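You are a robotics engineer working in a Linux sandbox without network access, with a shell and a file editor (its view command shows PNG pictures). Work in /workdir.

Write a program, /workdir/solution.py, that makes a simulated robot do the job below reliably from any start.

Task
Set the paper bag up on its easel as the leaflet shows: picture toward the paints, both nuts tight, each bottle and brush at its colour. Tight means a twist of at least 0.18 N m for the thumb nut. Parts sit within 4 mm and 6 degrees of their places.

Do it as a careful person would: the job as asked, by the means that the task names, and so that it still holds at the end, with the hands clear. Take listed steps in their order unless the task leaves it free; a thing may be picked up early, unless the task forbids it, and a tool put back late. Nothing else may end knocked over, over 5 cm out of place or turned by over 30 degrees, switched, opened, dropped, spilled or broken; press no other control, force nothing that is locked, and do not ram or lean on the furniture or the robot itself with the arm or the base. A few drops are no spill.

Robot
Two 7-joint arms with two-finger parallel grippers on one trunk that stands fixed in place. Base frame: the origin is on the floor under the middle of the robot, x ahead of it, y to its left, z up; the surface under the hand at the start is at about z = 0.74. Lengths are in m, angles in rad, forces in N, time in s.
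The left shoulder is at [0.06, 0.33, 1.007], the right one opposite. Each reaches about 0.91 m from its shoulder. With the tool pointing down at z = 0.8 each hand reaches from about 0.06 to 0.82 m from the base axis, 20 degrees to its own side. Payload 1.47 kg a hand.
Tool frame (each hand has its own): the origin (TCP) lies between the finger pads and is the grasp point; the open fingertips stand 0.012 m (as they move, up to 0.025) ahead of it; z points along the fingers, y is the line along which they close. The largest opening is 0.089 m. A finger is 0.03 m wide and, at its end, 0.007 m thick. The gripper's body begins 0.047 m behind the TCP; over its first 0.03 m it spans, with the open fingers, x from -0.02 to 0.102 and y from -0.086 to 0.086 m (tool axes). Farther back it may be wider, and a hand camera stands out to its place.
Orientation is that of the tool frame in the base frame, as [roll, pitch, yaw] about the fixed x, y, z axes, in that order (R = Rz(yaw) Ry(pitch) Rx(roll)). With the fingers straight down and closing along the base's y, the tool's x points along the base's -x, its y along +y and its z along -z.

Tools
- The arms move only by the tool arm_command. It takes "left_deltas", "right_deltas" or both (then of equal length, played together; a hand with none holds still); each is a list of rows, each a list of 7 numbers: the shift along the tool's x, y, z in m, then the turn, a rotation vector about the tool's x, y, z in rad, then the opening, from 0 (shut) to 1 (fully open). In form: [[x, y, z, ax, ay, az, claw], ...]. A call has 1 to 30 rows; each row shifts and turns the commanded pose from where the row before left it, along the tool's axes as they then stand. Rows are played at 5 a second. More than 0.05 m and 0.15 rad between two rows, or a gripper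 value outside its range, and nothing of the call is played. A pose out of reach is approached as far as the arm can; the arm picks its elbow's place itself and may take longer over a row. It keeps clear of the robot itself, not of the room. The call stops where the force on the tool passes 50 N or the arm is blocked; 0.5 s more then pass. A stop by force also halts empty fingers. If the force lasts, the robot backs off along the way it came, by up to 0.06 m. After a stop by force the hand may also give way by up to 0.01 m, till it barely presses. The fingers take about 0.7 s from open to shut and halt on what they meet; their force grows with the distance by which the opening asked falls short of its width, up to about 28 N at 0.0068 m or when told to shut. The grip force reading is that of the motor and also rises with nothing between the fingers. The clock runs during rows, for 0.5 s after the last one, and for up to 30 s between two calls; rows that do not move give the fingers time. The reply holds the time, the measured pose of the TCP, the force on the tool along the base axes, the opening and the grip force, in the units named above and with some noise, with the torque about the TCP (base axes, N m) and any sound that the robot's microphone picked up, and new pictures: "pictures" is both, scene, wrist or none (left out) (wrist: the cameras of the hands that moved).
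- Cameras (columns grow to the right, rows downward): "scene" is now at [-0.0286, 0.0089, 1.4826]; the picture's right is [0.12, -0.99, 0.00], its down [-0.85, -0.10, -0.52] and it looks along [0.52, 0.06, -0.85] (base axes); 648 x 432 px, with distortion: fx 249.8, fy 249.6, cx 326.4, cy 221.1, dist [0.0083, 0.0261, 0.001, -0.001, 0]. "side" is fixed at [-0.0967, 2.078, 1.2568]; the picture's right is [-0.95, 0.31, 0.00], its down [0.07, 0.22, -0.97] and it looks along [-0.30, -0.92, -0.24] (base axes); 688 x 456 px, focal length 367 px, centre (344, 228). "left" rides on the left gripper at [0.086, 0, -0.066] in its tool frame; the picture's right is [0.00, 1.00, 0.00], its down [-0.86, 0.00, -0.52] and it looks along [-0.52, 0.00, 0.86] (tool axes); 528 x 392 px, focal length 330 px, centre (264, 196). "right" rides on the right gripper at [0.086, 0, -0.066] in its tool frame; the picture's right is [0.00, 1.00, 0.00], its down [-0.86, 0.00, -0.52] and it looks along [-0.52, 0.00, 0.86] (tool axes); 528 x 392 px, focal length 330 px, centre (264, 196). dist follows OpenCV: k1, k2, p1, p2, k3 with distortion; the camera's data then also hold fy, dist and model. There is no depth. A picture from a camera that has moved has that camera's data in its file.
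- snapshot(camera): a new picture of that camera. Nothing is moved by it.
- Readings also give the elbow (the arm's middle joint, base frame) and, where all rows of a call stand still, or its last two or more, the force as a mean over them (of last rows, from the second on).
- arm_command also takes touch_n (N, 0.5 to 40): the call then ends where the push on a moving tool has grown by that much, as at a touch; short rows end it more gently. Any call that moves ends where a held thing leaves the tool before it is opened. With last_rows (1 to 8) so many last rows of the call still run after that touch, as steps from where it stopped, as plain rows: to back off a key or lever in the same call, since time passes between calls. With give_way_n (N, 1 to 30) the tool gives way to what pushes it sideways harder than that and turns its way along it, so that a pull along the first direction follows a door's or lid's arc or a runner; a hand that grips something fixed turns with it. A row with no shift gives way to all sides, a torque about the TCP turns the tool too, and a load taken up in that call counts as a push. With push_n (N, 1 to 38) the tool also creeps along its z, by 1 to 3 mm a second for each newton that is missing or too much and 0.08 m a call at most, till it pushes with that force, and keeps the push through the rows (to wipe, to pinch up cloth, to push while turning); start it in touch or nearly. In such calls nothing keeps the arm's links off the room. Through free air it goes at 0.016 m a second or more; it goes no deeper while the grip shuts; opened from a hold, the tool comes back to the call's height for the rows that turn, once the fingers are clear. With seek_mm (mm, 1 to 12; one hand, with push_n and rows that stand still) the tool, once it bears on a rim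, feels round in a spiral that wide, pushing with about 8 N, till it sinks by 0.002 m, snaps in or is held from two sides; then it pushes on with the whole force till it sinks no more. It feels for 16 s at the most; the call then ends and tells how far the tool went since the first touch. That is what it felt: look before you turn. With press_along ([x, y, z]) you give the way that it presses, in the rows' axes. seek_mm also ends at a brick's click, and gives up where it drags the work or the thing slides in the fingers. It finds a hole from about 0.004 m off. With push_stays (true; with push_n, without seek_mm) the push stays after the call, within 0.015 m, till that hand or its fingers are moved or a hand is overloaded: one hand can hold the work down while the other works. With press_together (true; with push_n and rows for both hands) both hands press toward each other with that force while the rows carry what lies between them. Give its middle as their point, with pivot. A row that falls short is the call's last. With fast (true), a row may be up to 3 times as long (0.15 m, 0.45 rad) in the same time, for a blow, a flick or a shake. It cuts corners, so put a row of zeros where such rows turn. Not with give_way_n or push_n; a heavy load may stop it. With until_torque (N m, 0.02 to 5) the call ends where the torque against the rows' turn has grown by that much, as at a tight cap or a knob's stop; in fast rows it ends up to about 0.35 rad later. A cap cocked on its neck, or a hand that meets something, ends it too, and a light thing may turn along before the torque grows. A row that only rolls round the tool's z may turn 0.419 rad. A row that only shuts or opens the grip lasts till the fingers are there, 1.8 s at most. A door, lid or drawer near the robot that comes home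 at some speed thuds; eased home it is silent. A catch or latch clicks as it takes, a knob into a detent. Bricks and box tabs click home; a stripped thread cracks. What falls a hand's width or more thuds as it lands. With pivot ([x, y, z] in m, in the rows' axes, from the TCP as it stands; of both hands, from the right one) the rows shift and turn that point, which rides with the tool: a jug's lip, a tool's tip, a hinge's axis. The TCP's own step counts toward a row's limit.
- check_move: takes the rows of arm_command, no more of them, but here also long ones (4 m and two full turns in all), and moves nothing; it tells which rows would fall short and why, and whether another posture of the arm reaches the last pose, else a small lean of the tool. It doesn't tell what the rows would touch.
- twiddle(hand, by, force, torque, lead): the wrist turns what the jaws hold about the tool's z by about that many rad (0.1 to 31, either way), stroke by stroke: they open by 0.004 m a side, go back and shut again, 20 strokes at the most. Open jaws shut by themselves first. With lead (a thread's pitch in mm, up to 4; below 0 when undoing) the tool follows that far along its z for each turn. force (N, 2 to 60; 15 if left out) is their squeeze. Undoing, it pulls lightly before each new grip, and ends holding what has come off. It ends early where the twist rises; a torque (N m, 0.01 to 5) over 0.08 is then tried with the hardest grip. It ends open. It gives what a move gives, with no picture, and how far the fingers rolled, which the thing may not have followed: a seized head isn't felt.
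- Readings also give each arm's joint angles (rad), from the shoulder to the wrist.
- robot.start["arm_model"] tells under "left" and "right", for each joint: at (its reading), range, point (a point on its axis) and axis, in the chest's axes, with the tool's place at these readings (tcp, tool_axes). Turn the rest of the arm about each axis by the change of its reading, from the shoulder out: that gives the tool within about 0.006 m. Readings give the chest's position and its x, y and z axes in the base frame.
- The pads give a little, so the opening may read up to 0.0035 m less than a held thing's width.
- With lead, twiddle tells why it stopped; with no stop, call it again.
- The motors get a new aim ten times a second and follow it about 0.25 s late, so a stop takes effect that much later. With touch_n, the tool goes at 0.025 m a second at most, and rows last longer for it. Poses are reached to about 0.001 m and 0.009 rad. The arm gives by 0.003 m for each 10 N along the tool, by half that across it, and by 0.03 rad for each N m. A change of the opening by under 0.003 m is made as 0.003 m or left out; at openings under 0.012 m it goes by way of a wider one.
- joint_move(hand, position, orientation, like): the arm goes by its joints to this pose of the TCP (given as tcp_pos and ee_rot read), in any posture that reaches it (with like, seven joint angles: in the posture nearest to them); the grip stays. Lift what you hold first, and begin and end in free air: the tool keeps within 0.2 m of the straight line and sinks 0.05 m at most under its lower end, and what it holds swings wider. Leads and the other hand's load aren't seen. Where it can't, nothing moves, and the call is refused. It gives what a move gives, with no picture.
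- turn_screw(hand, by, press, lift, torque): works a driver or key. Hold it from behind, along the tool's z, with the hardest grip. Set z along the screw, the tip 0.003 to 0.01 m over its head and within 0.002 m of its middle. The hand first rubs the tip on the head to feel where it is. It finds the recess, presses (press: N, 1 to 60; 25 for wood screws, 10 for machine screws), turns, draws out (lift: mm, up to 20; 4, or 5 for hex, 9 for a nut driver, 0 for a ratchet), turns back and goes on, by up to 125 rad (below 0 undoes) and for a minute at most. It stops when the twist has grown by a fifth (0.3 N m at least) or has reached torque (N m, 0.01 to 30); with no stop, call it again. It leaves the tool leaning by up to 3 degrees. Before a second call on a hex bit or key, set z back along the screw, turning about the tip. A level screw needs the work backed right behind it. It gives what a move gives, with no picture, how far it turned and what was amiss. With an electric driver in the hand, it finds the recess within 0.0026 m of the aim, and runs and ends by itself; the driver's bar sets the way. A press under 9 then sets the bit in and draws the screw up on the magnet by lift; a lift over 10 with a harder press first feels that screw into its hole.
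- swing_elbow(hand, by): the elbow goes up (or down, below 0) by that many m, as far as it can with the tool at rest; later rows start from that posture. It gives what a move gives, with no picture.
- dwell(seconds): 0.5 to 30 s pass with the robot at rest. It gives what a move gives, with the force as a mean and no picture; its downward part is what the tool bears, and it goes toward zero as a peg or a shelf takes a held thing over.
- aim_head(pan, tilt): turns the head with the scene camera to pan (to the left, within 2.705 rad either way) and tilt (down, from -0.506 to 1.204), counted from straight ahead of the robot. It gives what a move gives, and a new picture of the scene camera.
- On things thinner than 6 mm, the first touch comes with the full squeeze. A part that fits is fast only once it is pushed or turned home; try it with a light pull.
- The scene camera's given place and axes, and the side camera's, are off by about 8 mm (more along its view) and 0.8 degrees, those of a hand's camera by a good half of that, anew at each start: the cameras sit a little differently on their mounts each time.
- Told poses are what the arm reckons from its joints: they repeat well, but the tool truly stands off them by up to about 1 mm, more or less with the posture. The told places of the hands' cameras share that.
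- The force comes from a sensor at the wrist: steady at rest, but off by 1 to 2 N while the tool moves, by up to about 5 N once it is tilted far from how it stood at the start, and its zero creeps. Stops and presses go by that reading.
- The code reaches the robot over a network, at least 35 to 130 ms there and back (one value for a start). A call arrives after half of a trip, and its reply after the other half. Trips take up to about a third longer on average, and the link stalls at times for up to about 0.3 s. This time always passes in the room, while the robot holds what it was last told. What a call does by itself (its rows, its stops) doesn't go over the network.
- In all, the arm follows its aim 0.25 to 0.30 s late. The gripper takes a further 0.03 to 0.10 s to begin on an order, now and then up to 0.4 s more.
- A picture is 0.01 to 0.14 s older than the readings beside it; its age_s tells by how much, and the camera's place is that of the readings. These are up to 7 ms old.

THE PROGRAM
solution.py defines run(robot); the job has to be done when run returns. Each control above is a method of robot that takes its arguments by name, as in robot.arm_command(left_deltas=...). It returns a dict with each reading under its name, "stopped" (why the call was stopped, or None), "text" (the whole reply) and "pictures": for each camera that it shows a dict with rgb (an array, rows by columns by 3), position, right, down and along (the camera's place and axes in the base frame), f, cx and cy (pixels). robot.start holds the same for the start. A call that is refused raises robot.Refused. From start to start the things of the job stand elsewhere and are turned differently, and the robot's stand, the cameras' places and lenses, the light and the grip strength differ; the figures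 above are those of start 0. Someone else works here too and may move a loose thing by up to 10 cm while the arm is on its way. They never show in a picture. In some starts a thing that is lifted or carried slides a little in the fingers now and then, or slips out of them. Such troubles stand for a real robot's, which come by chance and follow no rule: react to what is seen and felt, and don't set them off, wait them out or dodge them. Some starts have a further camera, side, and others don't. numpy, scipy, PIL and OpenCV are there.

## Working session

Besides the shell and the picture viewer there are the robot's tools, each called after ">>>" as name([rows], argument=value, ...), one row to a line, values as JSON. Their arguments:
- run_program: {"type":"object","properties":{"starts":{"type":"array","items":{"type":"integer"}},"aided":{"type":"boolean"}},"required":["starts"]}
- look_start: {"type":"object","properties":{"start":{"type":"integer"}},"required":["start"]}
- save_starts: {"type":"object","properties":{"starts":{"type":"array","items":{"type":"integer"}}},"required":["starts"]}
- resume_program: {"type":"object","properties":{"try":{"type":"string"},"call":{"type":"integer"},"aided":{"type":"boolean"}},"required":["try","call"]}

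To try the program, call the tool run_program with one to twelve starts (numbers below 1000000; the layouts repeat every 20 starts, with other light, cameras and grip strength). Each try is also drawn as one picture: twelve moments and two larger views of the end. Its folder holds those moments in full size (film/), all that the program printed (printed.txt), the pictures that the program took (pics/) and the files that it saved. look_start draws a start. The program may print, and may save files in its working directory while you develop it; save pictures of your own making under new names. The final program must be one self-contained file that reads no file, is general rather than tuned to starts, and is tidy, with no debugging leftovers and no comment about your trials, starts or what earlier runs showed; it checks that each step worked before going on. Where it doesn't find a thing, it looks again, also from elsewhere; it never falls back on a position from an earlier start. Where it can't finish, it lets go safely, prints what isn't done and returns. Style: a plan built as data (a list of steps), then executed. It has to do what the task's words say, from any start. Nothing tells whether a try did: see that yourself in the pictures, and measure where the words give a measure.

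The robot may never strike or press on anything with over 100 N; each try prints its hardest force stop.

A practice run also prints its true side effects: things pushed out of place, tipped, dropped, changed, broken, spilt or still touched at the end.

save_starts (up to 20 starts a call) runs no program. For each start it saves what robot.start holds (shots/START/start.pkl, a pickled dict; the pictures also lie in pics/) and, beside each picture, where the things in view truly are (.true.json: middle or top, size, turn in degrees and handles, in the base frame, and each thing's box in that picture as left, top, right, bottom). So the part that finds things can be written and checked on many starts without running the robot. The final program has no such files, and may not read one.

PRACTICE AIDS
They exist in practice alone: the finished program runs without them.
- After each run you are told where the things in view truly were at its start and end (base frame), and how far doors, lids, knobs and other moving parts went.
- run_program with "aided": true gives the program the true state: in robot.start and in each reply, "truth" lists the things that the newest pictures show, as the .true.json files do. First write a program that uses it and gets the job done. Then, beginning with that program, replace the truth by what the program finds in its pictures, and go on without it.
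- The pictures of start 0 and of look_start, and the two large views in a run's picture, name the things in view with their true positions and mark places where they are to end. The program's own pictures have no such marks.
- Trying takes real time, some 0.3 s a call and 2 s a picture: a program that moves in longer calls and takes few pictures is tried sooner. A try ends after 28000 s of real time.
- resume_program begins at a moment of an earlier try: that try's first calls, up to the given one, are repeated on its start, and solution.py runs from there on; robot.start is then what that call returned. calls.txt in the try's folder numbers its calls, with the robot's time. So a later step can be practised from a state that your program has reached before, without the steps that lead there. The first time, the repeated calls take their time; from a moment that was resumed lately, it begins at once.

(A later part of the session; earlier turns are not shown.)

```bash
cd /workdir && cat src/d_arm.py
```

```text
# ------------------------------------------------------------------ the arms

UPPER_ARM, FOREARM, WRIST_OFFSET, HAND_LENGTH, ELBOW_SIZE = 297.7, 351.2, 76, 247, 110


def between(start, goal, pace, sweep, laps=0):
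    """Poses on the straight way to goal, at most pace mm and sweep degrees apart; laps adds whole rolls."""
    change = inv(start) @ goal
    swing = unit(np.cross(Z, change[:3, 2])) * angle_between(Z, change[:3, 2])
    roll = heading(twist([0, 0, 0, *-swing]) @ change) + 360 * laps
    count = int(max(norm(change[:3, 3]) / pace, np.hypot(norm(swing), roll) / sweep)) + 1
    shares = np.arange(1, count + 1)[:, None] / count
    return start @ twist(shares * [*change[:3, 3], *swing]) @ twist(shares * [0, 0, 0, 0, 0, roll])


class Arm:
    """One arm: its readings, the pose it was last told, and a model of what it can reach."""

    def __init__(self, robot, side):
        self.robot, self.side, self.sign = robot, side, 1 if side == 'left' else -1
        start, model = robot.start, robot.start['arm_model'][side]
        self.points = 1000 * (np.array(model['point']) @ start['chest axes'] + start['chest position'])
        self.axes = unit(np.array(model['axis']) @ start['chest axes'])
        self.rest, self.ranges, self.shoulder = np.degrees(model['at']), np.degrees(model['range']), self.points[1]
        self.mount, self.held, self.parked, self.dropped = Body(None, EYE), None, False, False
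        self.read(start)
        self.home = self.pose
        self.aim, self.sag, self.jaws, self.grasp = self.pose, np.zeros(3), self.opening, 0

    def read(self, reply):
        def value(name):
            return np.array(reply[f'{self.side}_{name}'], float)
        self.pose = twist([*1000 * value('tcp_pos'), *Rotation.from_euler('xyz', value('ee_rot')).as_rotvec(True)])
        self.opening, self.elbow = min(1000 * float(value('opening')), WIDE_OPEN), 1000 * value('elbow')
        self.force, self.joints = value('wrist_force'), np.degrees(value('joint angles'))
        self.roll = self.joints[6]

    def bodies(self):
        """The hand, the forearm, the upper arm and its stand, as they are now."""
        limbs = [Body(hand(round(self.opening)).shape, self.pose)]
        for a, b in pairwise([carry(self.pose, -HAND_LENGTH * Z)[0], self.elbow, self.shoulder, self.shoulder - 300 * Z]):
            slant = unit(np.cross(Z, a - b) + 1e-6 * X) * angle_between(Z, a - b)
            limbs.append(Body(Shape([box(span(130), span(130), (-50, norm(a - b)), drawn=False)]), twist([*b, *slant])))
        return limbs

    def posture(self, tools):
        """With the elbow up: the reach left over, the last joint's angle, the wrist's bend, elbow and wrist."""
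        along = tools[..., :3, 2]
        hub = tools[..., :3, 3] - HAND_LENGTH * along
        fore = unit(hub - self.shoulder) - 0.3 * Z
        for _ in range(3):
            out = unit(fore - along * dot(fore, along)[..., None])
            wrist = hub - WRIST_OFFSET * out
            line = unit(wrist - self.shoulder)
            length = np.clip(norm(wrist - self.shoulder, axis=-1, keepdims=True), 60, UPPER_ARM + FOREARM - 1)
            ahead = (UPPER_ARM ** 2 - FOREARM ** 2 + length ** 2) / (2 * length)
            up = unit(Z - line * line[..., 2:])
            elbow = self.shoulder + ahead * line + np.sqrt(np.maximum(UPPER_ARM ** 2 - ahead ** 2, 0)) * up
            inward = np.cross(np.cross(up, line), unit(wrist - elbow))
            fore = unit(unit(wrist - elbow) + 0.226 * inward)
        roll = self.sign * np.degrees(np.arctan2(dot(out, tools[..., :3, 1]), dot(out, tools[..., :3, 0])))
        bend = angle_between(fore, along) * np.where(dot(out, inward) < 0.35, 1, -1)
        return SimpleNamespace(slack=UPPER_ARM + FOREARM - norm(wrist - self.shoulder, axis=-1), roll=roll, bend=bend,
                               elbow=elbow, wrist=wrist, hub=hub)

    def strain(self, tools):
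        """A cost for how awkward each pose is; infinite where it is out of reach."""
        at = self.posture(tools)
        fit = (at.slack > 6) & (at.slack < 505) & (at.bend > 10) & (at.bend < 150) & (abs(at.roll) < 166)
        for point, pillar in product((at.wrist, at.hub, tools[..., :3, 3]), (0 * X, self.shoulder * [1, -1, 0])):
            fit &= norm((point - pillar)[..., :2], axis=-1) > 190
        tilt = angle_between(tools[..., :3, 2], -Z)
        cost = (25 / np.maximum(at.slack, 1) + ramp(at.slack, 440, 505) + 2 * ramp(at.bend, 35, 10)
                + ramp(abs(at.roll), 135, 166) + ramp(self.sign * tools[..., 1, 3], 0, -300) + tilt / 80 + (tilt / 55) ** 2)
        return np.where(fit, cost, np.inf)

    def clearance(self, tools, planes):
        """How far hand, forearm and load keep from the solids."""
        at = self.posture(tools)
        forearm = at.wrist[:, None] + np.linspace(0, 1, 6)[:, None] * (at.elbow - at.wrist)[:, None]
        least = np.minimum(hand_clearance(tools, max(self.opening, self.jaws), planes),
                           clearance(forearm, np.full(6, 62), planes))
        if self.held:
            rims = carry(tools @ self.held.local, self.held.shape.rims[::2])
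            rims[:, ::2, 2] -= self.held.slide
            least = np.minimum(least, clearance(rims, np.zeros(rims.shape[1]), planes))
        return least

    def rows(self, poses):
        steps = untwist(inv([self.aim, *poses[:-1]]) @ poses)
        return np.c_[steps[:, :3] / 1000, np.radians(steps[:, 3:]), np.full(len(steps), self.jaws / WIDE_OPEN)].tolist()

    def links(self, joints):
        """The joints' points and axes, and the tool's pose, at these angles."""
        turns = twist(np.c_[np.zeros((7, 3)), self.axes * (joints - self.rest)[:, None]])
        turns[:, :3, 3] = self.points - rotate(turns, self.points[:, None])[:, 0]
        moves = np.array(list(accumulate(turns, np.matmul)))
        return carry(moves, self.points[:, None])[:, 0], rotate(moves, self.axes[:, None])[:, 0], moves[6] @ self.home

    def nudge(self, joints, goal, free=1):
        """The least move of the free joints that brings the tool to a pose nearby."""
        points, axes, tool = self.links(joints)
        rates = np.r_[np.radians(np.cross(axes, tool[:3, 3] - points)).T, axes.T] * free
        move = np.linalg.pinv(rates) @ np.r_[(goal - tool)[:3, 3], untwist(goal @ inv(tool))[3:]]
        return joints + move * 15 / max(abs(move).max(), 15)

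    def allows(self, joints):
        return ((joints > 0.98 * self.ranges[:, 0]) & (joints < 0.98 * self.ranges[:, 1])).all()

    def unwound(self, joints, planes):
        """The joints for the same pose with the elbow up and the upper arm untwisted, if the way to them is clear."""
        tool = self.links(joints)[2]
        ahead = self.posture(tool).wrist - self.shoulder
        like = np.r_[-self.sign * np.degrees(np.arctan2(ahead[1], ahead[0])), 0, 0, joints[3:]]
        for _ in range(16):
            like = self.nudge(like, tool, np.arange(7) != 2)
        tools = np.array([self.links(each)[2] for each in np.linspace(joints, like, 7)])
        room, strayed = self.clearance(tools, planes), norm(untwist(inv(tool) @ tools), axis=1)
        if room.min() > min(12, room[0] - 2) and strayed.max() < 50 and strayed[-1] < 1 and self.allows(like):
            return like
        return None

    def unwind(self, planes):
        """Takes back the twist that the upper arm gathers as the arm moves about."""
        like = self.unwound(self.joints, planes)
        if like is not None:
            with suppress(self.robot.Refused):
                return self.read(self.robot.joint_move(
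                    hand=self.side, position=(self.aim[:3, 3] / 1000).tolist(), like=np.radians(like).tolist(),
                    orientation=Rotation.from_matrix(self.aim[:3, :3]).as_euler('xyz').tolist()))
        self.read(self.robot.swing_elbow(hand=self.side, by=0.3))
        self.aim = self.pose

    def stretches(self, poses, planes):
        """Cuts a way where the arm has to unwind.  Gives nothing if a joint or the elbow would not get through."""
        joints, pieces, elbows = self.joints, [[]], []
        for a, b in pairwise([self.aim, *poses]):
            like = self.unwound(joints, planes) if abs(joints[2]) > 45 and len(pieces[-1]) > 2 else None
            if like is not None:
                joints = like
                pieces.append([])
            for pose in between(a, b, 15, 4):
                joints = self.nudge(joints, pose)
            if not self.allows(joints) and self.allows(self.joints) or abs(joints[2]) > max(80, abs(self.joints[2]) + 20):
                return []
            pieces[-1].append(b)
            elbows.append(self.links(joints)[0][3:4])
        room = clearance(np.array(elbows), np.array([ELBOW_SIZE]), planes)
        return pieces if room.min() > min(10, room[0] - 2) else []

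    def reaches(self, poses):
        some = np.array(poses)[::-1][::len(poses) // 28 + 1][::-1]
        return 'fall short' not in self.robot.check_move(**{f'{self.side}_deltas': self.rows(some)})['text']

    def play(self, poses, **until):
        """Moves through the poses, one row each.  Returns whether the touch or torque asked for ended it."""
        self.parked = False
        for first in range(0, len(poses), 30):
            some = np.array(poses[first:first + 30])
            way, was_off = [self.aim, *some], untwist(inv(self.pose) @ self.aim)
            reply = self.robot.arm_command(**{f'{self.side}_deltas': self.rows(some)}, **until)
            self.read(reply)
            self.aim, why = some[-1], reply['stopped'] or ''
            off = untwist(inv(self.pose) @ self.aim) - was_off
            short = not why and (norm(off[:3]) > 6 or norm(off[3:]) > 2.5 or 'out of reach' in reply['text'])
            if 'now the measured' in reply['text'] or 'out of reach' in reply['text']:
                self.aim = self.pose
            elif why:
                passed = np.concatenate([between(a, b, 0.2, 0.5) for a, b in pairwise(way)])
                self.aim = passed[norm(untwist(inv(self.pose) @ passed), axis=1).argmin()]
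            if self.held and self.jaws == 0 and ('left the tool' in why or self.opening < max(self.grasp - 4, 1)):
                part, self.held, self.dropped = self.held, None, True
                part.lose()
                raise Trouble(f'the {part.name} slipped out of the fingers')
            if short:
                raise Trouble(f'the {self.side} hand fell short of its aim')
            if until and ('changed by as much' in why or 'torque grew' in why):
                return True
            if why and 'left the tool' not in why:
                raise Trouble(why)
        return False

    def glide(self, goal, pace=20, tip=(0, 0, 0), **until):
        """Goes straight to goal through free air.  A turn too small for the arm is left out, but tip still arrives."""
        if norm(untwist(inv(self.pose) @ goal)[3:]) < 0.45:
            goal = shift(*(carry(goal, tip) - carry(self.pose, tip))[0] + (self.pose - self.aim)[:3, 3]) @ self.aim
        touched = self.play(between(self.aim, shift(*self.sag) @ goal, pace, min(pace, 7)), **until)
        if not touched:
            self.sag = (self.sag + (self.aim - self.pose)[:3, 3]) / 2
        return touched

    def rise(self, height, pace, **until):
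        """Goes straight up, or down, from its aim, whatever bends the arm meanwhile."""
        return self.play(between(self.aim, shift(z=height) @ self.aim, pace, 9), **until)

    def grip(self, opening):
        self.jaws = min(opening, WIDE_OPEN)
        self.play([self.aim])

    @staticmethod
    def detours(start, goal):
        """Lists of poses by way of which the hand may go from start to goal, the plainest first."""
        top = max(start[2, 3], goal[2, 3])
        over = [[shift(-pull, 0, top + rise - end[2, 3]) @ end for end in (start, goal)]
                for pull, rise in sorted(product((0, 70, 150), (0, 25, 60, 110, 170, 240)), key=sum)]
        anyhow = [[shift(*RANDOM.normal((-60, 0, 60), 70)) @ end for end in (start, goal)] for _ in range(60)]
        return [[], *over, *anyhow]

    @staticmethod
    def low_detours(start, goal):
        """Such lists for a hand that stays low and rises only beside its goal."""
        besides = [shift(*aside) @ goal for reach in (0, 160, 280, 400) for aside in ring(reach, 8 if reach else 1)]
        return [[raised(start, lift), raised(beside, start[2, 3] + lift - goal[2, 3]), beside]
                for lift in (0, 35, 80) if start[2, 3] + lift < goal[2, 3] for beside in besides]

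    def routes(self, goal, planes, risk):
        """Yields clear ways to goal as lists of (from, to, laps); if a risk is given, those with the least first."""
        start, roll, detours = self.aim, self.roll, self.detours(self.aim, goal)
        if risk:
            detours = sorted(detours + self.low_detours(start, goal), key=lambda detour: sum(
                risk(between(a, b, 20, 8)) for a, b in pairwise([start, *detour, goal])))
        at_ends = self.clearance(np.array([start, goal]), planes)
        for detour, laps in product(detours, (0, 1, -1)):
            corners = [start, *detour, goal]
            legs = [(a, b, laps * (k == len(detour) // 2)) for k, (a, b) in enumerate(pairwise(corners))]
            poses = np.concatenate([start[None]] + [between(a, b, 12, 4, extra) for a, b, extra in legs])
            at = self.posture(poses)
            rolls = np.unwrap(at.roll, period=360)
            rolls += 360 * np.round((roll - rolls[0]) / 360)
            if (abs(rolls).max() > max(167, abs(rolls[0]) + 2) or abs(rolls[-1]) > 180
                    or at.slack.min() < min(4, at.slack[0] - 1) or at.slack.max() > max(515, at.slack[0] + 1)
                    or at.bend.min() < min(5, at.bend[0] - 1)):
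                continue
            gone = np.r_[0, np.cumsum(norm(np.diff(poses[:, :3, 3], axis=0), axis=1))]
            needed = np.minimum(at_ends[0] + 0.2 * gone, at_ends[1] + 0.2 * (gone[-1] - gone)).clip(None, 20) - 1.5
            if all((self.clearance(poses[k::3], planes) >= needed[k::3]).all() for k in range(min(3, len(poses)))):
                yield legs

    def travel(self, goal, planes, risk=None):
        """Goes to goal on a way that keeps clear of the solids."""
        pace = 20 if self.held else 45
        for twisted in (30, 8):
            if abs(self.joints[2]) > twisted:
                self.unwind(planes)
            for legs in islice(self.routes(goal, planes, risk), 4):
                pieces = self.stretches([pose for a, b, laps in legs for pose in [*between(a, b, pace, 8, laps), b]] + [goal], planes)
                if pieces and self.reaches(pieces[0]):
                    return self.follow(pieces, planes)
        raise NoWay(f'the {self.side} hand has no clear way')

    def follow(self, pieces, planes):
        self.play(pieces[0])
        for piece in pieces[1:]:
            self.unwind(planes)
            if not self.reaches(piece):
                raise NoWay(f'the {self.side} hand cannot go on')
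            self.play(piece)
        self.forget_drift(0.25)

    def forget_drift(self, share):
        """Takes this share of the gap between aim and pose for drift of the aim, and the rest for sag."""
        self.aim = self.pose @ twist((1 - share) * untwist(inv(self.pose) @ self.aim))
        self.sag = (self.aim - self.pose)[:3, 3]
```

```bash
cd /workdir && cat src/f_job.py
```

```text
# ------------------------------------------------------------ doing the job

NUT_PITCH, NUT_TORQUE = 1.0, 0.28
FEEL = sorted(((i + j % 2 / 2, j * 0.87) for i in range(-3, 4) for j in range(-3, 4)), key=norm)[:13]


class Job(Scene):
    """The steps that the plan is made of."""

    def posts(self, part):
        """The uprights that guide this part to its place."""
        if part.kind not in (bag(), bar(), nut()):
            return []
        return [self.parts[f'{side} upright'] for side, sign in (('left', 1), ('right', -1)) if sign * part.place[1, 3] >= 0]

    def seat(self, part):
        """Where the part belongs on the easel as that now stands."""
        pose = self.base.pose @ part.place
        tops = np.array([carry(post.pose, (0, 0, POST_HEIGHT + 10))[0] for post in self.posts(part)])
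        if len(tops):
            across = tops[0] - tops[-1] if len(tops) == 2 else pose[:3, 1]
            pose = shift(*tops.mean(0)[:2], pose[2, 3]) @ turn(Z, np.degrees(np.arctan2(-across[0], across[1])))
        return pose

    def seats(self, part):
        return [SimpleNamespace(pose=lambda yaw=yaw: self.seat(part) @ turn(Z, yaw), depth=part.depth, clear=part.clear,
                                final=True, cost=0) for yaw in part.kind.yaws]

    def spare_places(self, part):
        """Where the part can be put down to be taken anew: in a free rack, or in the open on the board."""
        def place(pose, depth, cost):
            return SimpleNamespace(pose=lambda: pose, depth=depth, clear=depth + 15, final=False, cost=cost)

        others = [thing for thing in self.things(part) if thing is not self.board]
        racks = [self.board.pose @ rack for rack in part.racks if part.kind is bag() or not part.jammed]
        places = [place(rack @ turn(Z, yaw), RACK_TOP - RACK_FLOOR, 0) for rack, yaw in product(racks, (0, 180))
                  if all(norm((other.pose - rack)[:3, 3]) > 20 for other in others)]
        spots = np.array([self.board.pose @ shift(x, y) for x in (-130, -105) for y in range(-280, 281, 70)])
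        rims, planes = part.shape.rims[::3], planes_of(others)
        for yaw, rest in product(ALL_ROUND, part.kind.spares):
            poses = spots @ turn(Z, yaw) @ rest @ shift(*-part.shape.middle)
            points = carry(poses, rims)
            points[..., 2] += self.board.pose[2, 3] - points[..., 2].min(1, keepdims=True)
            room = np.minimum(clearance(points, np.zeros(len(rims)), planes), carry(inv(self.board.pose), points)[..., 0].min(1) + 200)
            room *= norm(untwist(inv(part.pose) @ poses), axis=1) > 50
            best = np.argmax(room.clip(0, 35) - norm(spots[:, :2, 3] - self.base.pose[:2, 3], axis=1) / 100)
            if room[best] > 8:
                cost = (angle_between(rest[:3, 2], Z) / 42) ** 2 + 6 * (part.kind is bag())
                places.append(place(raised(self.resting(part, poses[best][None])[0], 4), 0, cost))
        return places

    def lift_for(self, part):
        """How far the part has to go straight up to be free."""
        if norm(part.pose[:2, 3] - (self.base.pose @ part.place)[:2, 3]) < 8:
            return max(part.clear + (self.base.pose @ part.place)[2, 3] - part.pose[2, 3], 15) + part.slide
        return 30 + part.slide

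    @staticmethod
    def standoff(part, hold):
        """How far behind its grip the hand has to be for the fingers to be off the part."""
        return float(np.clip(38 - carry(hold, part.shape.corners)[:, 2].min(), 55, 85))

    def room_cost(self, part, tools, openings):
        """A cost for how close the hand comes to other things; infinite where it would touch them."""
        floor = planes_of([self.table, self.board])
        others = planes_of([thing for thing in [*self.things(part), *self.keep_out] if thing is not self.board])
        least = np.min([hand_clearance(tools, opening, others) for opening in openings], 0)
        low = np.min([hand_clearance(tools, opening, floor) for opening in openings], 0)
        return np.where((least > 1.5) & (low > 1.2), 6 / np.maximum(least, 1), np.inf)

    def placing_strain(self, arm, part, holds, place):
        """The cost of bringing the part to a place with each of these holds (its poses in the tool's frame)."""
        tools = place.pose() @ inv(holds)
        cost = np.maximum(arm.strain(tools), arm.strain(raised(tools, place.clear + part.slide)))
        foot = carry(inv(LENS) @ holds, (0, 0, 0))[:, 0]
        sidelong = angle_between(foot, rotate(inv(LENS) @ holds, -Z))
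        return cost + place.cost + 1.5 * ((abs(foot[:, 1]) > 0.53 * foot[:, 2]) | (sidelong < 9))

    def placing_room(self, part, hold, width, place):
        tool = place.pose() @ inv(hold)
        way = [raised(tool, height) for height in np.linspace(0, place.clear, 4)]
        away = min((self.room_cost(part, between(tool, back, 20, 9), [width + 7]).max()
                    for back in self.retreats(part, tool, hold)))
        return max(self.room_cost(part, np.array(way), [width]).max(), self.room_cost(part, tool[None], [width + 7])[0], away)

    def retreats(self, part, tool, hold):
        back = self.standoff(part, hold)
        return [tool @ shift(z=-back), raised(tool, back)]

    def approach(self, arm, part, grip, tool):
        """The cost of the best way in to a grip, and the pose that it starts from, in the grip's frame."""
        opening = grip.width + 2 * grip.play
        best, there = (np.inf, None), self.room_cost(part, tool[None], [opening, grip.width])[0]
        for extra, back in enumerate(self.retreats(part, tool, inv(grip.tool)) if there < np.inf else []):
            way = between(tool, back, 15, 9)
            if hand_clearance(inv(tool @ inv(grip.tool)) @ way, opening, part.shape.planes).min() > 1:
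                cost = max(there, self.room_cost(part, way, [opening]).max()) + arm.strain(back) / 4 + extra
                best = min(best, (cost, inv(tool) @ back), key=lambda each: each[0])
        return best

    def choose_grip(self, part, places):
        """The part's pose, the arm, the grip and the way in that best serve to take it to one of the places."""
        grips = [grip for grip in part.kind.grips if part.pose[2, 2] < 0.8 or not grip.lying]
        holds = inv([grip.tool for grip in grips])
        starts = [part.pose]
        if part.kind.flips and part.pose[2, 2] < 0.4:
            starts.append(part.pose @ shift(*part.shape.middle) @ turn(Y, 180) @ shift(*-part.shape.middle))
        if part.kind.round and part.pose[2, 2] < -0.95:
            starts = [part.pose @ turn(Z, yaw) for yaw in range(0, 180, 30)]
        options = []
        for start, arm in product(starts, self.arms):
            tools = start @ inv(holds)
            rolls = arm.posture(tools).roll
            taking = np.maximum(arm.strain(tools), arm.strain(raised(tools, self.lift_for(part))))
            taking += [grip.cost for grip in grips] + abs(rolls - arm.roll) / 400 + 0.15 * arm.parked
            for tried in (tool for by, tool in part.failed_grips if by is arm):
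                taking += 4 * ramp(norm(untwist(inv(tried) @ tools), axis=1), 70, 20)
            low = hand_clearance(tools, 30, planes_of([self.table, self.board]), step=9)
            some = np.flatnonzero((taking < 25) & (low > np.where(angle_between(tools[:, :3, 2], -Z) < 72, -5, 40)))
            for place in places if len(some) else []:
                costs = taking[some] + self.placing_strain(arm, part, holds[some], place)
                costs += abs(rolls[some] - arm.posture(place.pose() @ inv(holds[some])).roll) / 400
                options += [(cost, k, start, arm, place, tools[k]) for cost, k in zip(costs, some) if cost < 25]
        ways_in, feasible = {}, []
        for cost, k, start, arm, place, tool in sorted(options, key=lambda option: option[0]):
            if feasible and cost + 0.3 > min(feasible)[0] or len(feasible) > 40:
                break
            key = k, id(start), arm
            ways_in[key] = ways_in.get(key) or self.approach(arm, part, grips[k], tool)
            cost += ways_in[key][0]
            if cost < np.inf:
                cost += self.placing_room(part, holds[k], grips[k].width, place)
            if cost < np.inf:
                feasible.append((cost, len(feasible), start, arm, grips[k], ways_in[key][1]))
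        return min(feasible, default=())[2:]

    def choose_place(self, arm, part, places):
        """The best of the places for the part as it is held now."""
        costs = [self.placing_strain(arm, part, part.local[None], place)[0]
                 + abs(arm.posture(place.pose() @ inv(part.local)).roll - arm.roll) / 400 for place in places]
        costs = [cost if cost == np.inf else cost + self.placing_room(part, part.local, arm.opening + 1, place)
                 for cost, place in zip(costs, places)]
        return places[np.argmin(costs)] if min(costs, default=np.inf) < np.inf else None

    def pick(self, part, pose, arm, grip, back):
        """Takes the part from this pose, after a last look at it."""
        part.put(pose)
        self.park(self.other(arm))
        arm.jaws = grip.width + 2 * grip.play
        planned = part.pose @ grip.tool
        part.failed_grips.append((arm, planned))
        self.move(arm, planned @ back)
        view = self.photo(arm)
        if not self.resight(part, view):
            part.lose()
            part.mistaken.append(part.last_seen)
            raise Trouble(f'the {part.name} is not where it was')
        tool, lift = view.told @ arm.mount.local @ inv(view.camera) @ part.pose @ grip.tool, self.lift_for(part)
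        if norm(untwist(inv(planned) @ tool)) > 6:
            part.failed_grips.pop()
            raise Trouble(f'the {part.name} has shifted')
        way = unit(back[:3, 3])
        arm.glide(tool @ back, 5)
        if arm.glide(tool @ shift(*6 * way), 5, touch_n=5) or arm.glide(tool, 1.5, touch_n=3):
            short = norm(arm.pose[:3, 3] - tool[:3, 3])
            arm.glide(arm.pose @ (shift(*2 * way) if short < 3 else back), 10)
            if short >= 3:
                raise Trouble(f'the fingers met something on the way to the {part.name}')
        if grip.feel:
            arm.glide(tool @ shift(z=grip.feel), 1.2, touch_n=2)
        off = untwist(inv(arm.pose) @ tool)
        arm.grip(0)
        if not -4 < arm.opening - grip.width < 2.5:
            arm.grip(grip.width + 2 * grip.play)
            arm.glide(arm.pose @ back)
            raise Trouble(f'the fingers missed the {part.name}')
        arm.held, arm.grasp = part, arm.opening
        part.parent, part.seated, part.failed_grips, part.mistaken = arm, False, [], []
        part.local = part.hold = twist(off * [1, 0, 1, 0, 1, 0]) @ inv(grip.tool)
        arm.rise(lift, 8)

    def steer(self, arm, pose, pace, **until):
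        """Moves the held part straight to this pose."""
        return arm.glide(pose @ inv(arm.held.local), pace, arm.held.local[:3, 3], **until)

    def watch(self, arm, place):
        """Brings the other hand to where it sees the held part's lower end from the side."""
        part, helper = arm.held, self.other(arm)
        target = raised(place.pose(), place.depth + 12)[:3, 3]
        between_fingers = part.kind is nut()
        side = unit(np.cross(arm.pose[:3, 1], Z) if between_fingers else arm.pose[:3, 1] * [1, 1, 0])
        side *= np.sign(side @ (target - helper.shoulder) + 300 * side[0])
        seated = Body(hand(round(arm.opening) + 7).shape, place.pose() @ inv(part.local))
        with suppress(NoWay):
            self.look(helper, target, 210, side - (0.45 if between_fingers else 0.7) * Z, past=self.things(part),
                      planes=np.concatenate([self.obstacles(helper), seated.planes]))

    def measure_held(self, arm):
        """Measures how the part sits in the fingers and to the easel.  Returns how far its lower end was off."""
        part = arm.held
        down = rotate(inv(arm.pose), -Z)
        frame = arm.pose @ shift(z=10) @ turn(Y, np.degrees(np.arctan2(down[0], down[2])))
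        views = [self.photo(each) for each in self.arms if not each.parked]
        before, part.local = part.local, part.hold
        self.gauge(part, views, frame, (1, 0.7, 1, 0.3, 0.6, 0.3), (3, 0.4, 9, 0.2, 3.5, 0.2))
        if norm((part.local - part.hold)[:3, 3]) > 2.5:
            part.hold = part.local
        return norm((part.local - before)[:3, 3])

    def line_up(self, arm, place):
        """Brings the held part over its place, with the other hand watching."""
        part = arm.held
        for _ in range(4):
            self.move(arm, raised(place.pose(), place.clear + part.slide) @ inv(part.local))
            if place.depth and self.other(arm).parked:
                self.watch(arm, place)
            if self.measure_held(arm) < 4:
                return
            if self.choose_place(arm, part, [place]) is None:
                raise Trouble(f'the {part.name} has slid too far in the fingers')

    def lower_into(self, arm, place):
        """Brings the held part to its place, feels it in, and lets go."""
        part, mouth = arm.held, place.depth
        self.line_up(arm, place)

        def height():
            return part.pose[2, 3] - place.pose()[2, 3]

        def hover(above, aside, pace):
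            if self.steer(arm, shift(*aside, above) @ place.pose(), pace, touch_n=3):
                arm.rise(5, 3)

        def sink():
            for level, pace, force in ((mouth - 4, 1.2, 3), (3, 4, 5), (-7, 1.2, 3)):
                if height() > level + 0.5 and arm.rise(level - height(), pace, touch_n=force):
                    return

        hover(place.clear, (0, 0), 4)
        misses = 0
        for attempt in range(len(FEEL)):
            hover(mouth + 5, FEEL[misses], 3)
            if attempt % 2 == 0 and self.measure_held(arm) > 1.5:
                misses = 0
                hover(mouth + 5, FEEL[misses], 2)
            hover(mouth + 2.5, FEEL[misses], 1.5)
            sink()
            for _ in range(3):
                if not 2.5 < height() < mouth - 3:
                    break
                push = 0.5 * unit(arm.force * [1, 1, 0])
                arm.rise(2, 2)
                self.measure_held(arm)
                arm.play([shift(*push) @ arm.aim])
                sink()
            if 0 < mouth < 10 and height() < 2.5:
                self.measure_held(arm)
            if height() < max(2.5, 0.4 * mouth):
                return self.let_go(arm, place.final)
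            arm.rise(max(mouth - height(), 0) + 4, 4)
            misses += 1
        arm.rise(place.clear + part.slide - height(), 10)
        part.jammed = True
        raise Trouble(f'the {part.name} does not go in')

    def let_go(self, arm, on_easel):
        """Opens the fingers and draws the hand off the part."""
        part, hold = arm.held, arm.held.local
        arm.rise(0.8, 2)
        arm.held = None
        part.put(part.pose, self.base if on_easel else None)
        arm.grip(arm.opening + 9)
        self.back_off(arm, self.retreats(part, arm.aim, hold))

    def sits_at(self, part, pose):
        """Whether the part, as it is known, is at this pose."""
        turned = min(abs(heading(inv(pose @ turn(Z, yaw)) @ part.pose)) for yaw in part.kind.yaws)
        return (norm(part.middle - carry(pose, part.shape.middle)[0]) < 3.2 and angle_between(part.pose[:3, 2], Z) < 4.5
                and (part.kind.round or turned < 4.5))

    def shows_at(self, part, pose, views):
        """Whether the pictures show the part at this pose on the easel."""
        part.put(min((pose @ turn(Z, yaw) for yaw in part.kind.yaws), key=lambda each: abs(heading(inv(each) @ part.pose))), self.base)
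        shown = self.gauge(part, views, part.pose, (0.6, 0.6, 0.6, 0.4, 0.4, 1.2), (1.5, 1.5, 7, 1.5, 1.5, 2))
        return shown and self.sits_at(part, pose)

    def confirm(self, arm, part, pose):
        """Checks by sight that the part sits at this pose: from where the hands are, or else from the front."""
        if self.shows_at(part, pose, [self.photo(each) for each in self.arms if not each.parked]):
            return True
        self.park(self.other(arm))
        target, views = carry(pose, part.shape.middle)[0], []
        for aside in (0.6, -0.6):
            with suppress(NoWay):
                views.append(self.look(arm, target, 240, rotate(self.base.pose, X + aside * Y - 0.8 * Z), past=self.things(part)))
        return bool(views) and self.shows_at(part, pose, views)

    def install(self, name):
        """Brings a part to its place, by way of a spare place if it cannot be held suitably at once."""
        part = self.parts[name]
        if not part.seated:
            self.empty_hands(but=part)
        for _ in range(5):
            if part.local is None:
                self.find(part)
            if part.parent is None and self.sits_at(part, self.seat(part)):
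                part.put(part.pose, self.base)
                part.seated = True
            if part.seated:
                return
            if not isinstance(part.parent, Arm):
                first, second = (self.seats(part), self.spare_places(part))[::1 if len(part.failed_grips) < 3 else -1]
                choice = self.choose_grip(part, first) or self.choose_grip(part, second)
                if not choice:
                    part.lose()
                    raise Trouble(f'the {name} cannot be gripped where it is')
                self.pick(part, *choice)
            arm = part.parent
            place = not part.jammed and self.choose_place(arm, part, self.seats(part))
            place = place or self.choose_place(arm, part, self.spare_places(part))
            if not place:
                raise Trouble(f'the {name} cannot be set down as it is held')
            self.lower_into(arm, place)
            part.seated = place.final and self.confirm(arm, part, self.seat(part))
            if not part.seated:
                part.lose()
        if not part.seated:
            raise Trouble(f'the {name} is not in its place')

    def choose_stroke(self, part):
        """The arm and the row of poses with which the nut is best turned clockwise."""
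        foot = self.seat(part)[:3, 3] - NUT_RISE * Z
        options = []
        for arm, pitch in product(self.arms, (0, 10, -10, 18, -18, 26, -26)):
            slant, aside = np.radians(abs(pitch)), -pitch / 4.5
            depth = (4.5 - (15 - abs(aside)) * np.sin(slant)) / np.cos(slant)
            grip = turn(Y, -pitch) @ DOWN @ shift(aside, 0, depth - fingertip(27))
            tools = np.array([shift(*foot + 7 * Z) @ turn(Z, -yaw) @ grip for yaw in range(0, 720, 15)])
            costs = arm.strain(tools) + self.room_cost(part, tools, [27, 37])
            smooth = abs(np.diff(arm.posture(tools).roll)) < 60
            for first, steps in product(range(24), (12, 8, 6, 4)):
                if smooth[first:first + steps].all():
                    cost = (costs[first:first + steps + 1].max() + arm.strain(raised(tools[first], 22)) / 4 + 12 / steps
                            + abs(pitch) / 10 + 0.3 * arm.parked)
                    options.append((cost, arm, tools[first], 15 * steps))
        cost, arm, start, sweep = min(options, key=lambda option: option[0])
        if cost == np.inf:
            raise Trouble(f'the {part.name} cannot be turned')
        return arm, start, sweep

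    def tighten(self, name):
        """Screws a nut down stroke by stroke, until the wrist feels the twist that is asked for."""
        part = self.parts[name]
        if part.tight:
            return
        self.install(name)
        arm, start, sweep = self.choose_stroke(part)
        self.park(self.other(arm))
        arm.jaws = 42
        self.move(arm, raised(start, 22))
        view = self.photo(arm)
        self.gauge(part, [view], shift(*part.middle), (0.6, 0.6, 1, 0.3, 0.3, 0.3))
        told = view.told @ arm.mount.local @ inv(view.camera)
        axis = carry(told, part.middle)[0] * [1, 1, 0]
        start = shift(*axis - self.seat(part)[:3, 3] * [1, 1, 0]) @ start

        def stroke(angles):
            return [shift(*axis - NUT_PITCH * angle / 360 * Z) @ turn(Z, -angle) @ shift(*-axis) @ start for angle in angles]

        arm.glide(start, 3, touch_n=4)
        turned, firm = 0, False
        try:
            while not part.tight:
                if turned > 360 * (NUT_RISE / NUT_PITCH + 3):
                    raise Trouble(f'the {name} does not get tight')
                arm.play(stroke([0]))
                arm.grip(0)
                if not 22 < arm.opening < 30:
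                    raise Trouble(f'the fingers missed the {name}')
                before = arm.pose
                angles = np.arange(1.5, 45.1, 1.5) if firm else np.arange(7.5, sweep + 1, 7.5)
                stopped = arm.play(stroke(angles), until_torque=NUT_TORQUE if firm else 0.16)
                went = -heading(arm.pose @ inv(before)) % 360 if stopped else angles[-1]
                went = 0 if went > angles[-1] + 20 else went
                turned += went
                part.tight, firm = firm and stopped, stopped
                arm.jaws = 37
                if not part.tight:
                    arm.play([arm.aim] * 2 + stroke([*np.linspace(went, 0, int(went / 20) + 2)[1:], 0, 0]), fast=True)
                    arm.forget_drift(0.9)
        finally:
            arm.grip(40)
            self.back_off(arm, [raised(arm.aim, 40), arm.aim @ shift(z=-40)])
        down = raised(self.seat(part), -NUT_RISE)
        part.put(down, self.base)
        if not self.confirm(arm, part, down):
            part.tight = False
            raise Trouble(f'the {name} is not down on the bar')

    def inspect(self):
        """Looks the easel over from the front.  A bottle or brush that does not show has to be looked for anew."""
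        self.park(self.left)
        target = carry(self.base.pose, (0, 0, 120))[0]
        views = [self.look(self.right, target, 330, rotate(self.base.pose, X + aside * Y - 0.7 * Z)) for aside in (0.5, -0.1)]
        for part in self.parts.values():
            pose = raised(self.base.pose @ part.place, -NUT_RISE * part.tight)
            if part.seated and not self.shows_at(part, pose, views):
                print(f'The {part.name} does not show at its place.')
                if part.place[0, 3] == WELL_X:
                    part.lose()

    def recover(self):
        """After a trouble: gets both hands free of whatever they touch."""
        for arm in self.arms:
            if arm.dropped:
                arm.dropped = False
                arm.grip(50)
                self.back_off(arm, [raised(arm.aim, 70), arm.aim @ shift(z=-70)])
            if not arm.parked and self.board.local is not None:
                self.get_clear(arm)

    def empty_hands(self, but=None):
        """Puts down what is still held: at a spare place, or else right where it is."""
        for arm in self.arms:
            part = arm.held
            if part and part is not but:
                place = self.choose_place(arm, part, self.spare_places(part))
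                with suppress(Trouble):
                    if place:
                        self.lower_into(arm, place)
                if arm.held:
                    arm.rise(self.board.pose[2, 3] - 15 - carry(part.pose, part.shape.corners)[:, 2].min(), 4, touch_n=4)
                    self.let_go(arm, False)
                part.lose()

    def finish(self):
        """Takes both hands clear, with nothing in them."""
        self.empty_hands()
        for arm in self.arms:
            self.park(arm)


# ------------------------------------------------------------------ the plan

def step(title, action, *arguments, after=None):
    return SimpleNamespace(title=title, action=action, arguments=arguments, after=after)


SURVEY = [
    step('find the easel', Job.find_easel),
    step('survey the left side', Job.survey, 'left', after='find the easel'),
    step('survey the right side', Job.survey, 'right', after='survey the left side'),
    step('find the parts', Job.take_stock, after='survey the right side'),
]
LEAFLET = [
    step('stand the right upright', Job.install, 'right upright', after='find the parts'),
    step('stand the left upright', Job.install, 'left upright', after='stand the right upright'),
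    step('slide the bag in', Job.install, 'bag', after='stand the left upright'),
    step('lay the bar on', Job.install, 'bar', after='slide the bag in'),
    step('screw on the left nut', Job.tighten, 'left nut', after='lay the bar on'),
    step('screw on the right nut', Job.tighten, 'right nut', after='lay the bar on'),
    step('stand the red bottle', Job.install, 'red bottle', after='find the parts'),
    step('stand the green bottle', Job.install, 'green bottle', after='find the parts'),
    step('stand the black brush', Job.install, 'black brush', after='find the parts'),
    step('stand the blue brush', Job.install, 'blue brush', after='find the parts'),
]
# The leaflet's steps are gone through a second time; those that are done return at once.
PLAN = [*SURVEY, *LEAFLET, step('look the easel over', Job.inspect, after='find the parts'), *LEAFLET,
        step('take the hands clear', Job.finish)]
ATTEMPTS = 5


def run(robot):
    job, done = Job(robot), {None}
    for each in PLAN:
        done.discard(each.title)
        for _ in range(ATTEMPTS if each.after in done else 0):
            try:
                job.recover()
                each.action(job, *each.arguments)
            except (Trouble, robot.Refused) as trouble:
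                print(f'Trying to {each.title}: {trouble}')
            else:
                done.add(each.title)
                break
    undone = dict.fromkeys(each.title for each in PLAN if each.title not in done)
    print('Not done: ' + ', '.join(undone) + '.' if undone else 'The easel is set up.')
```

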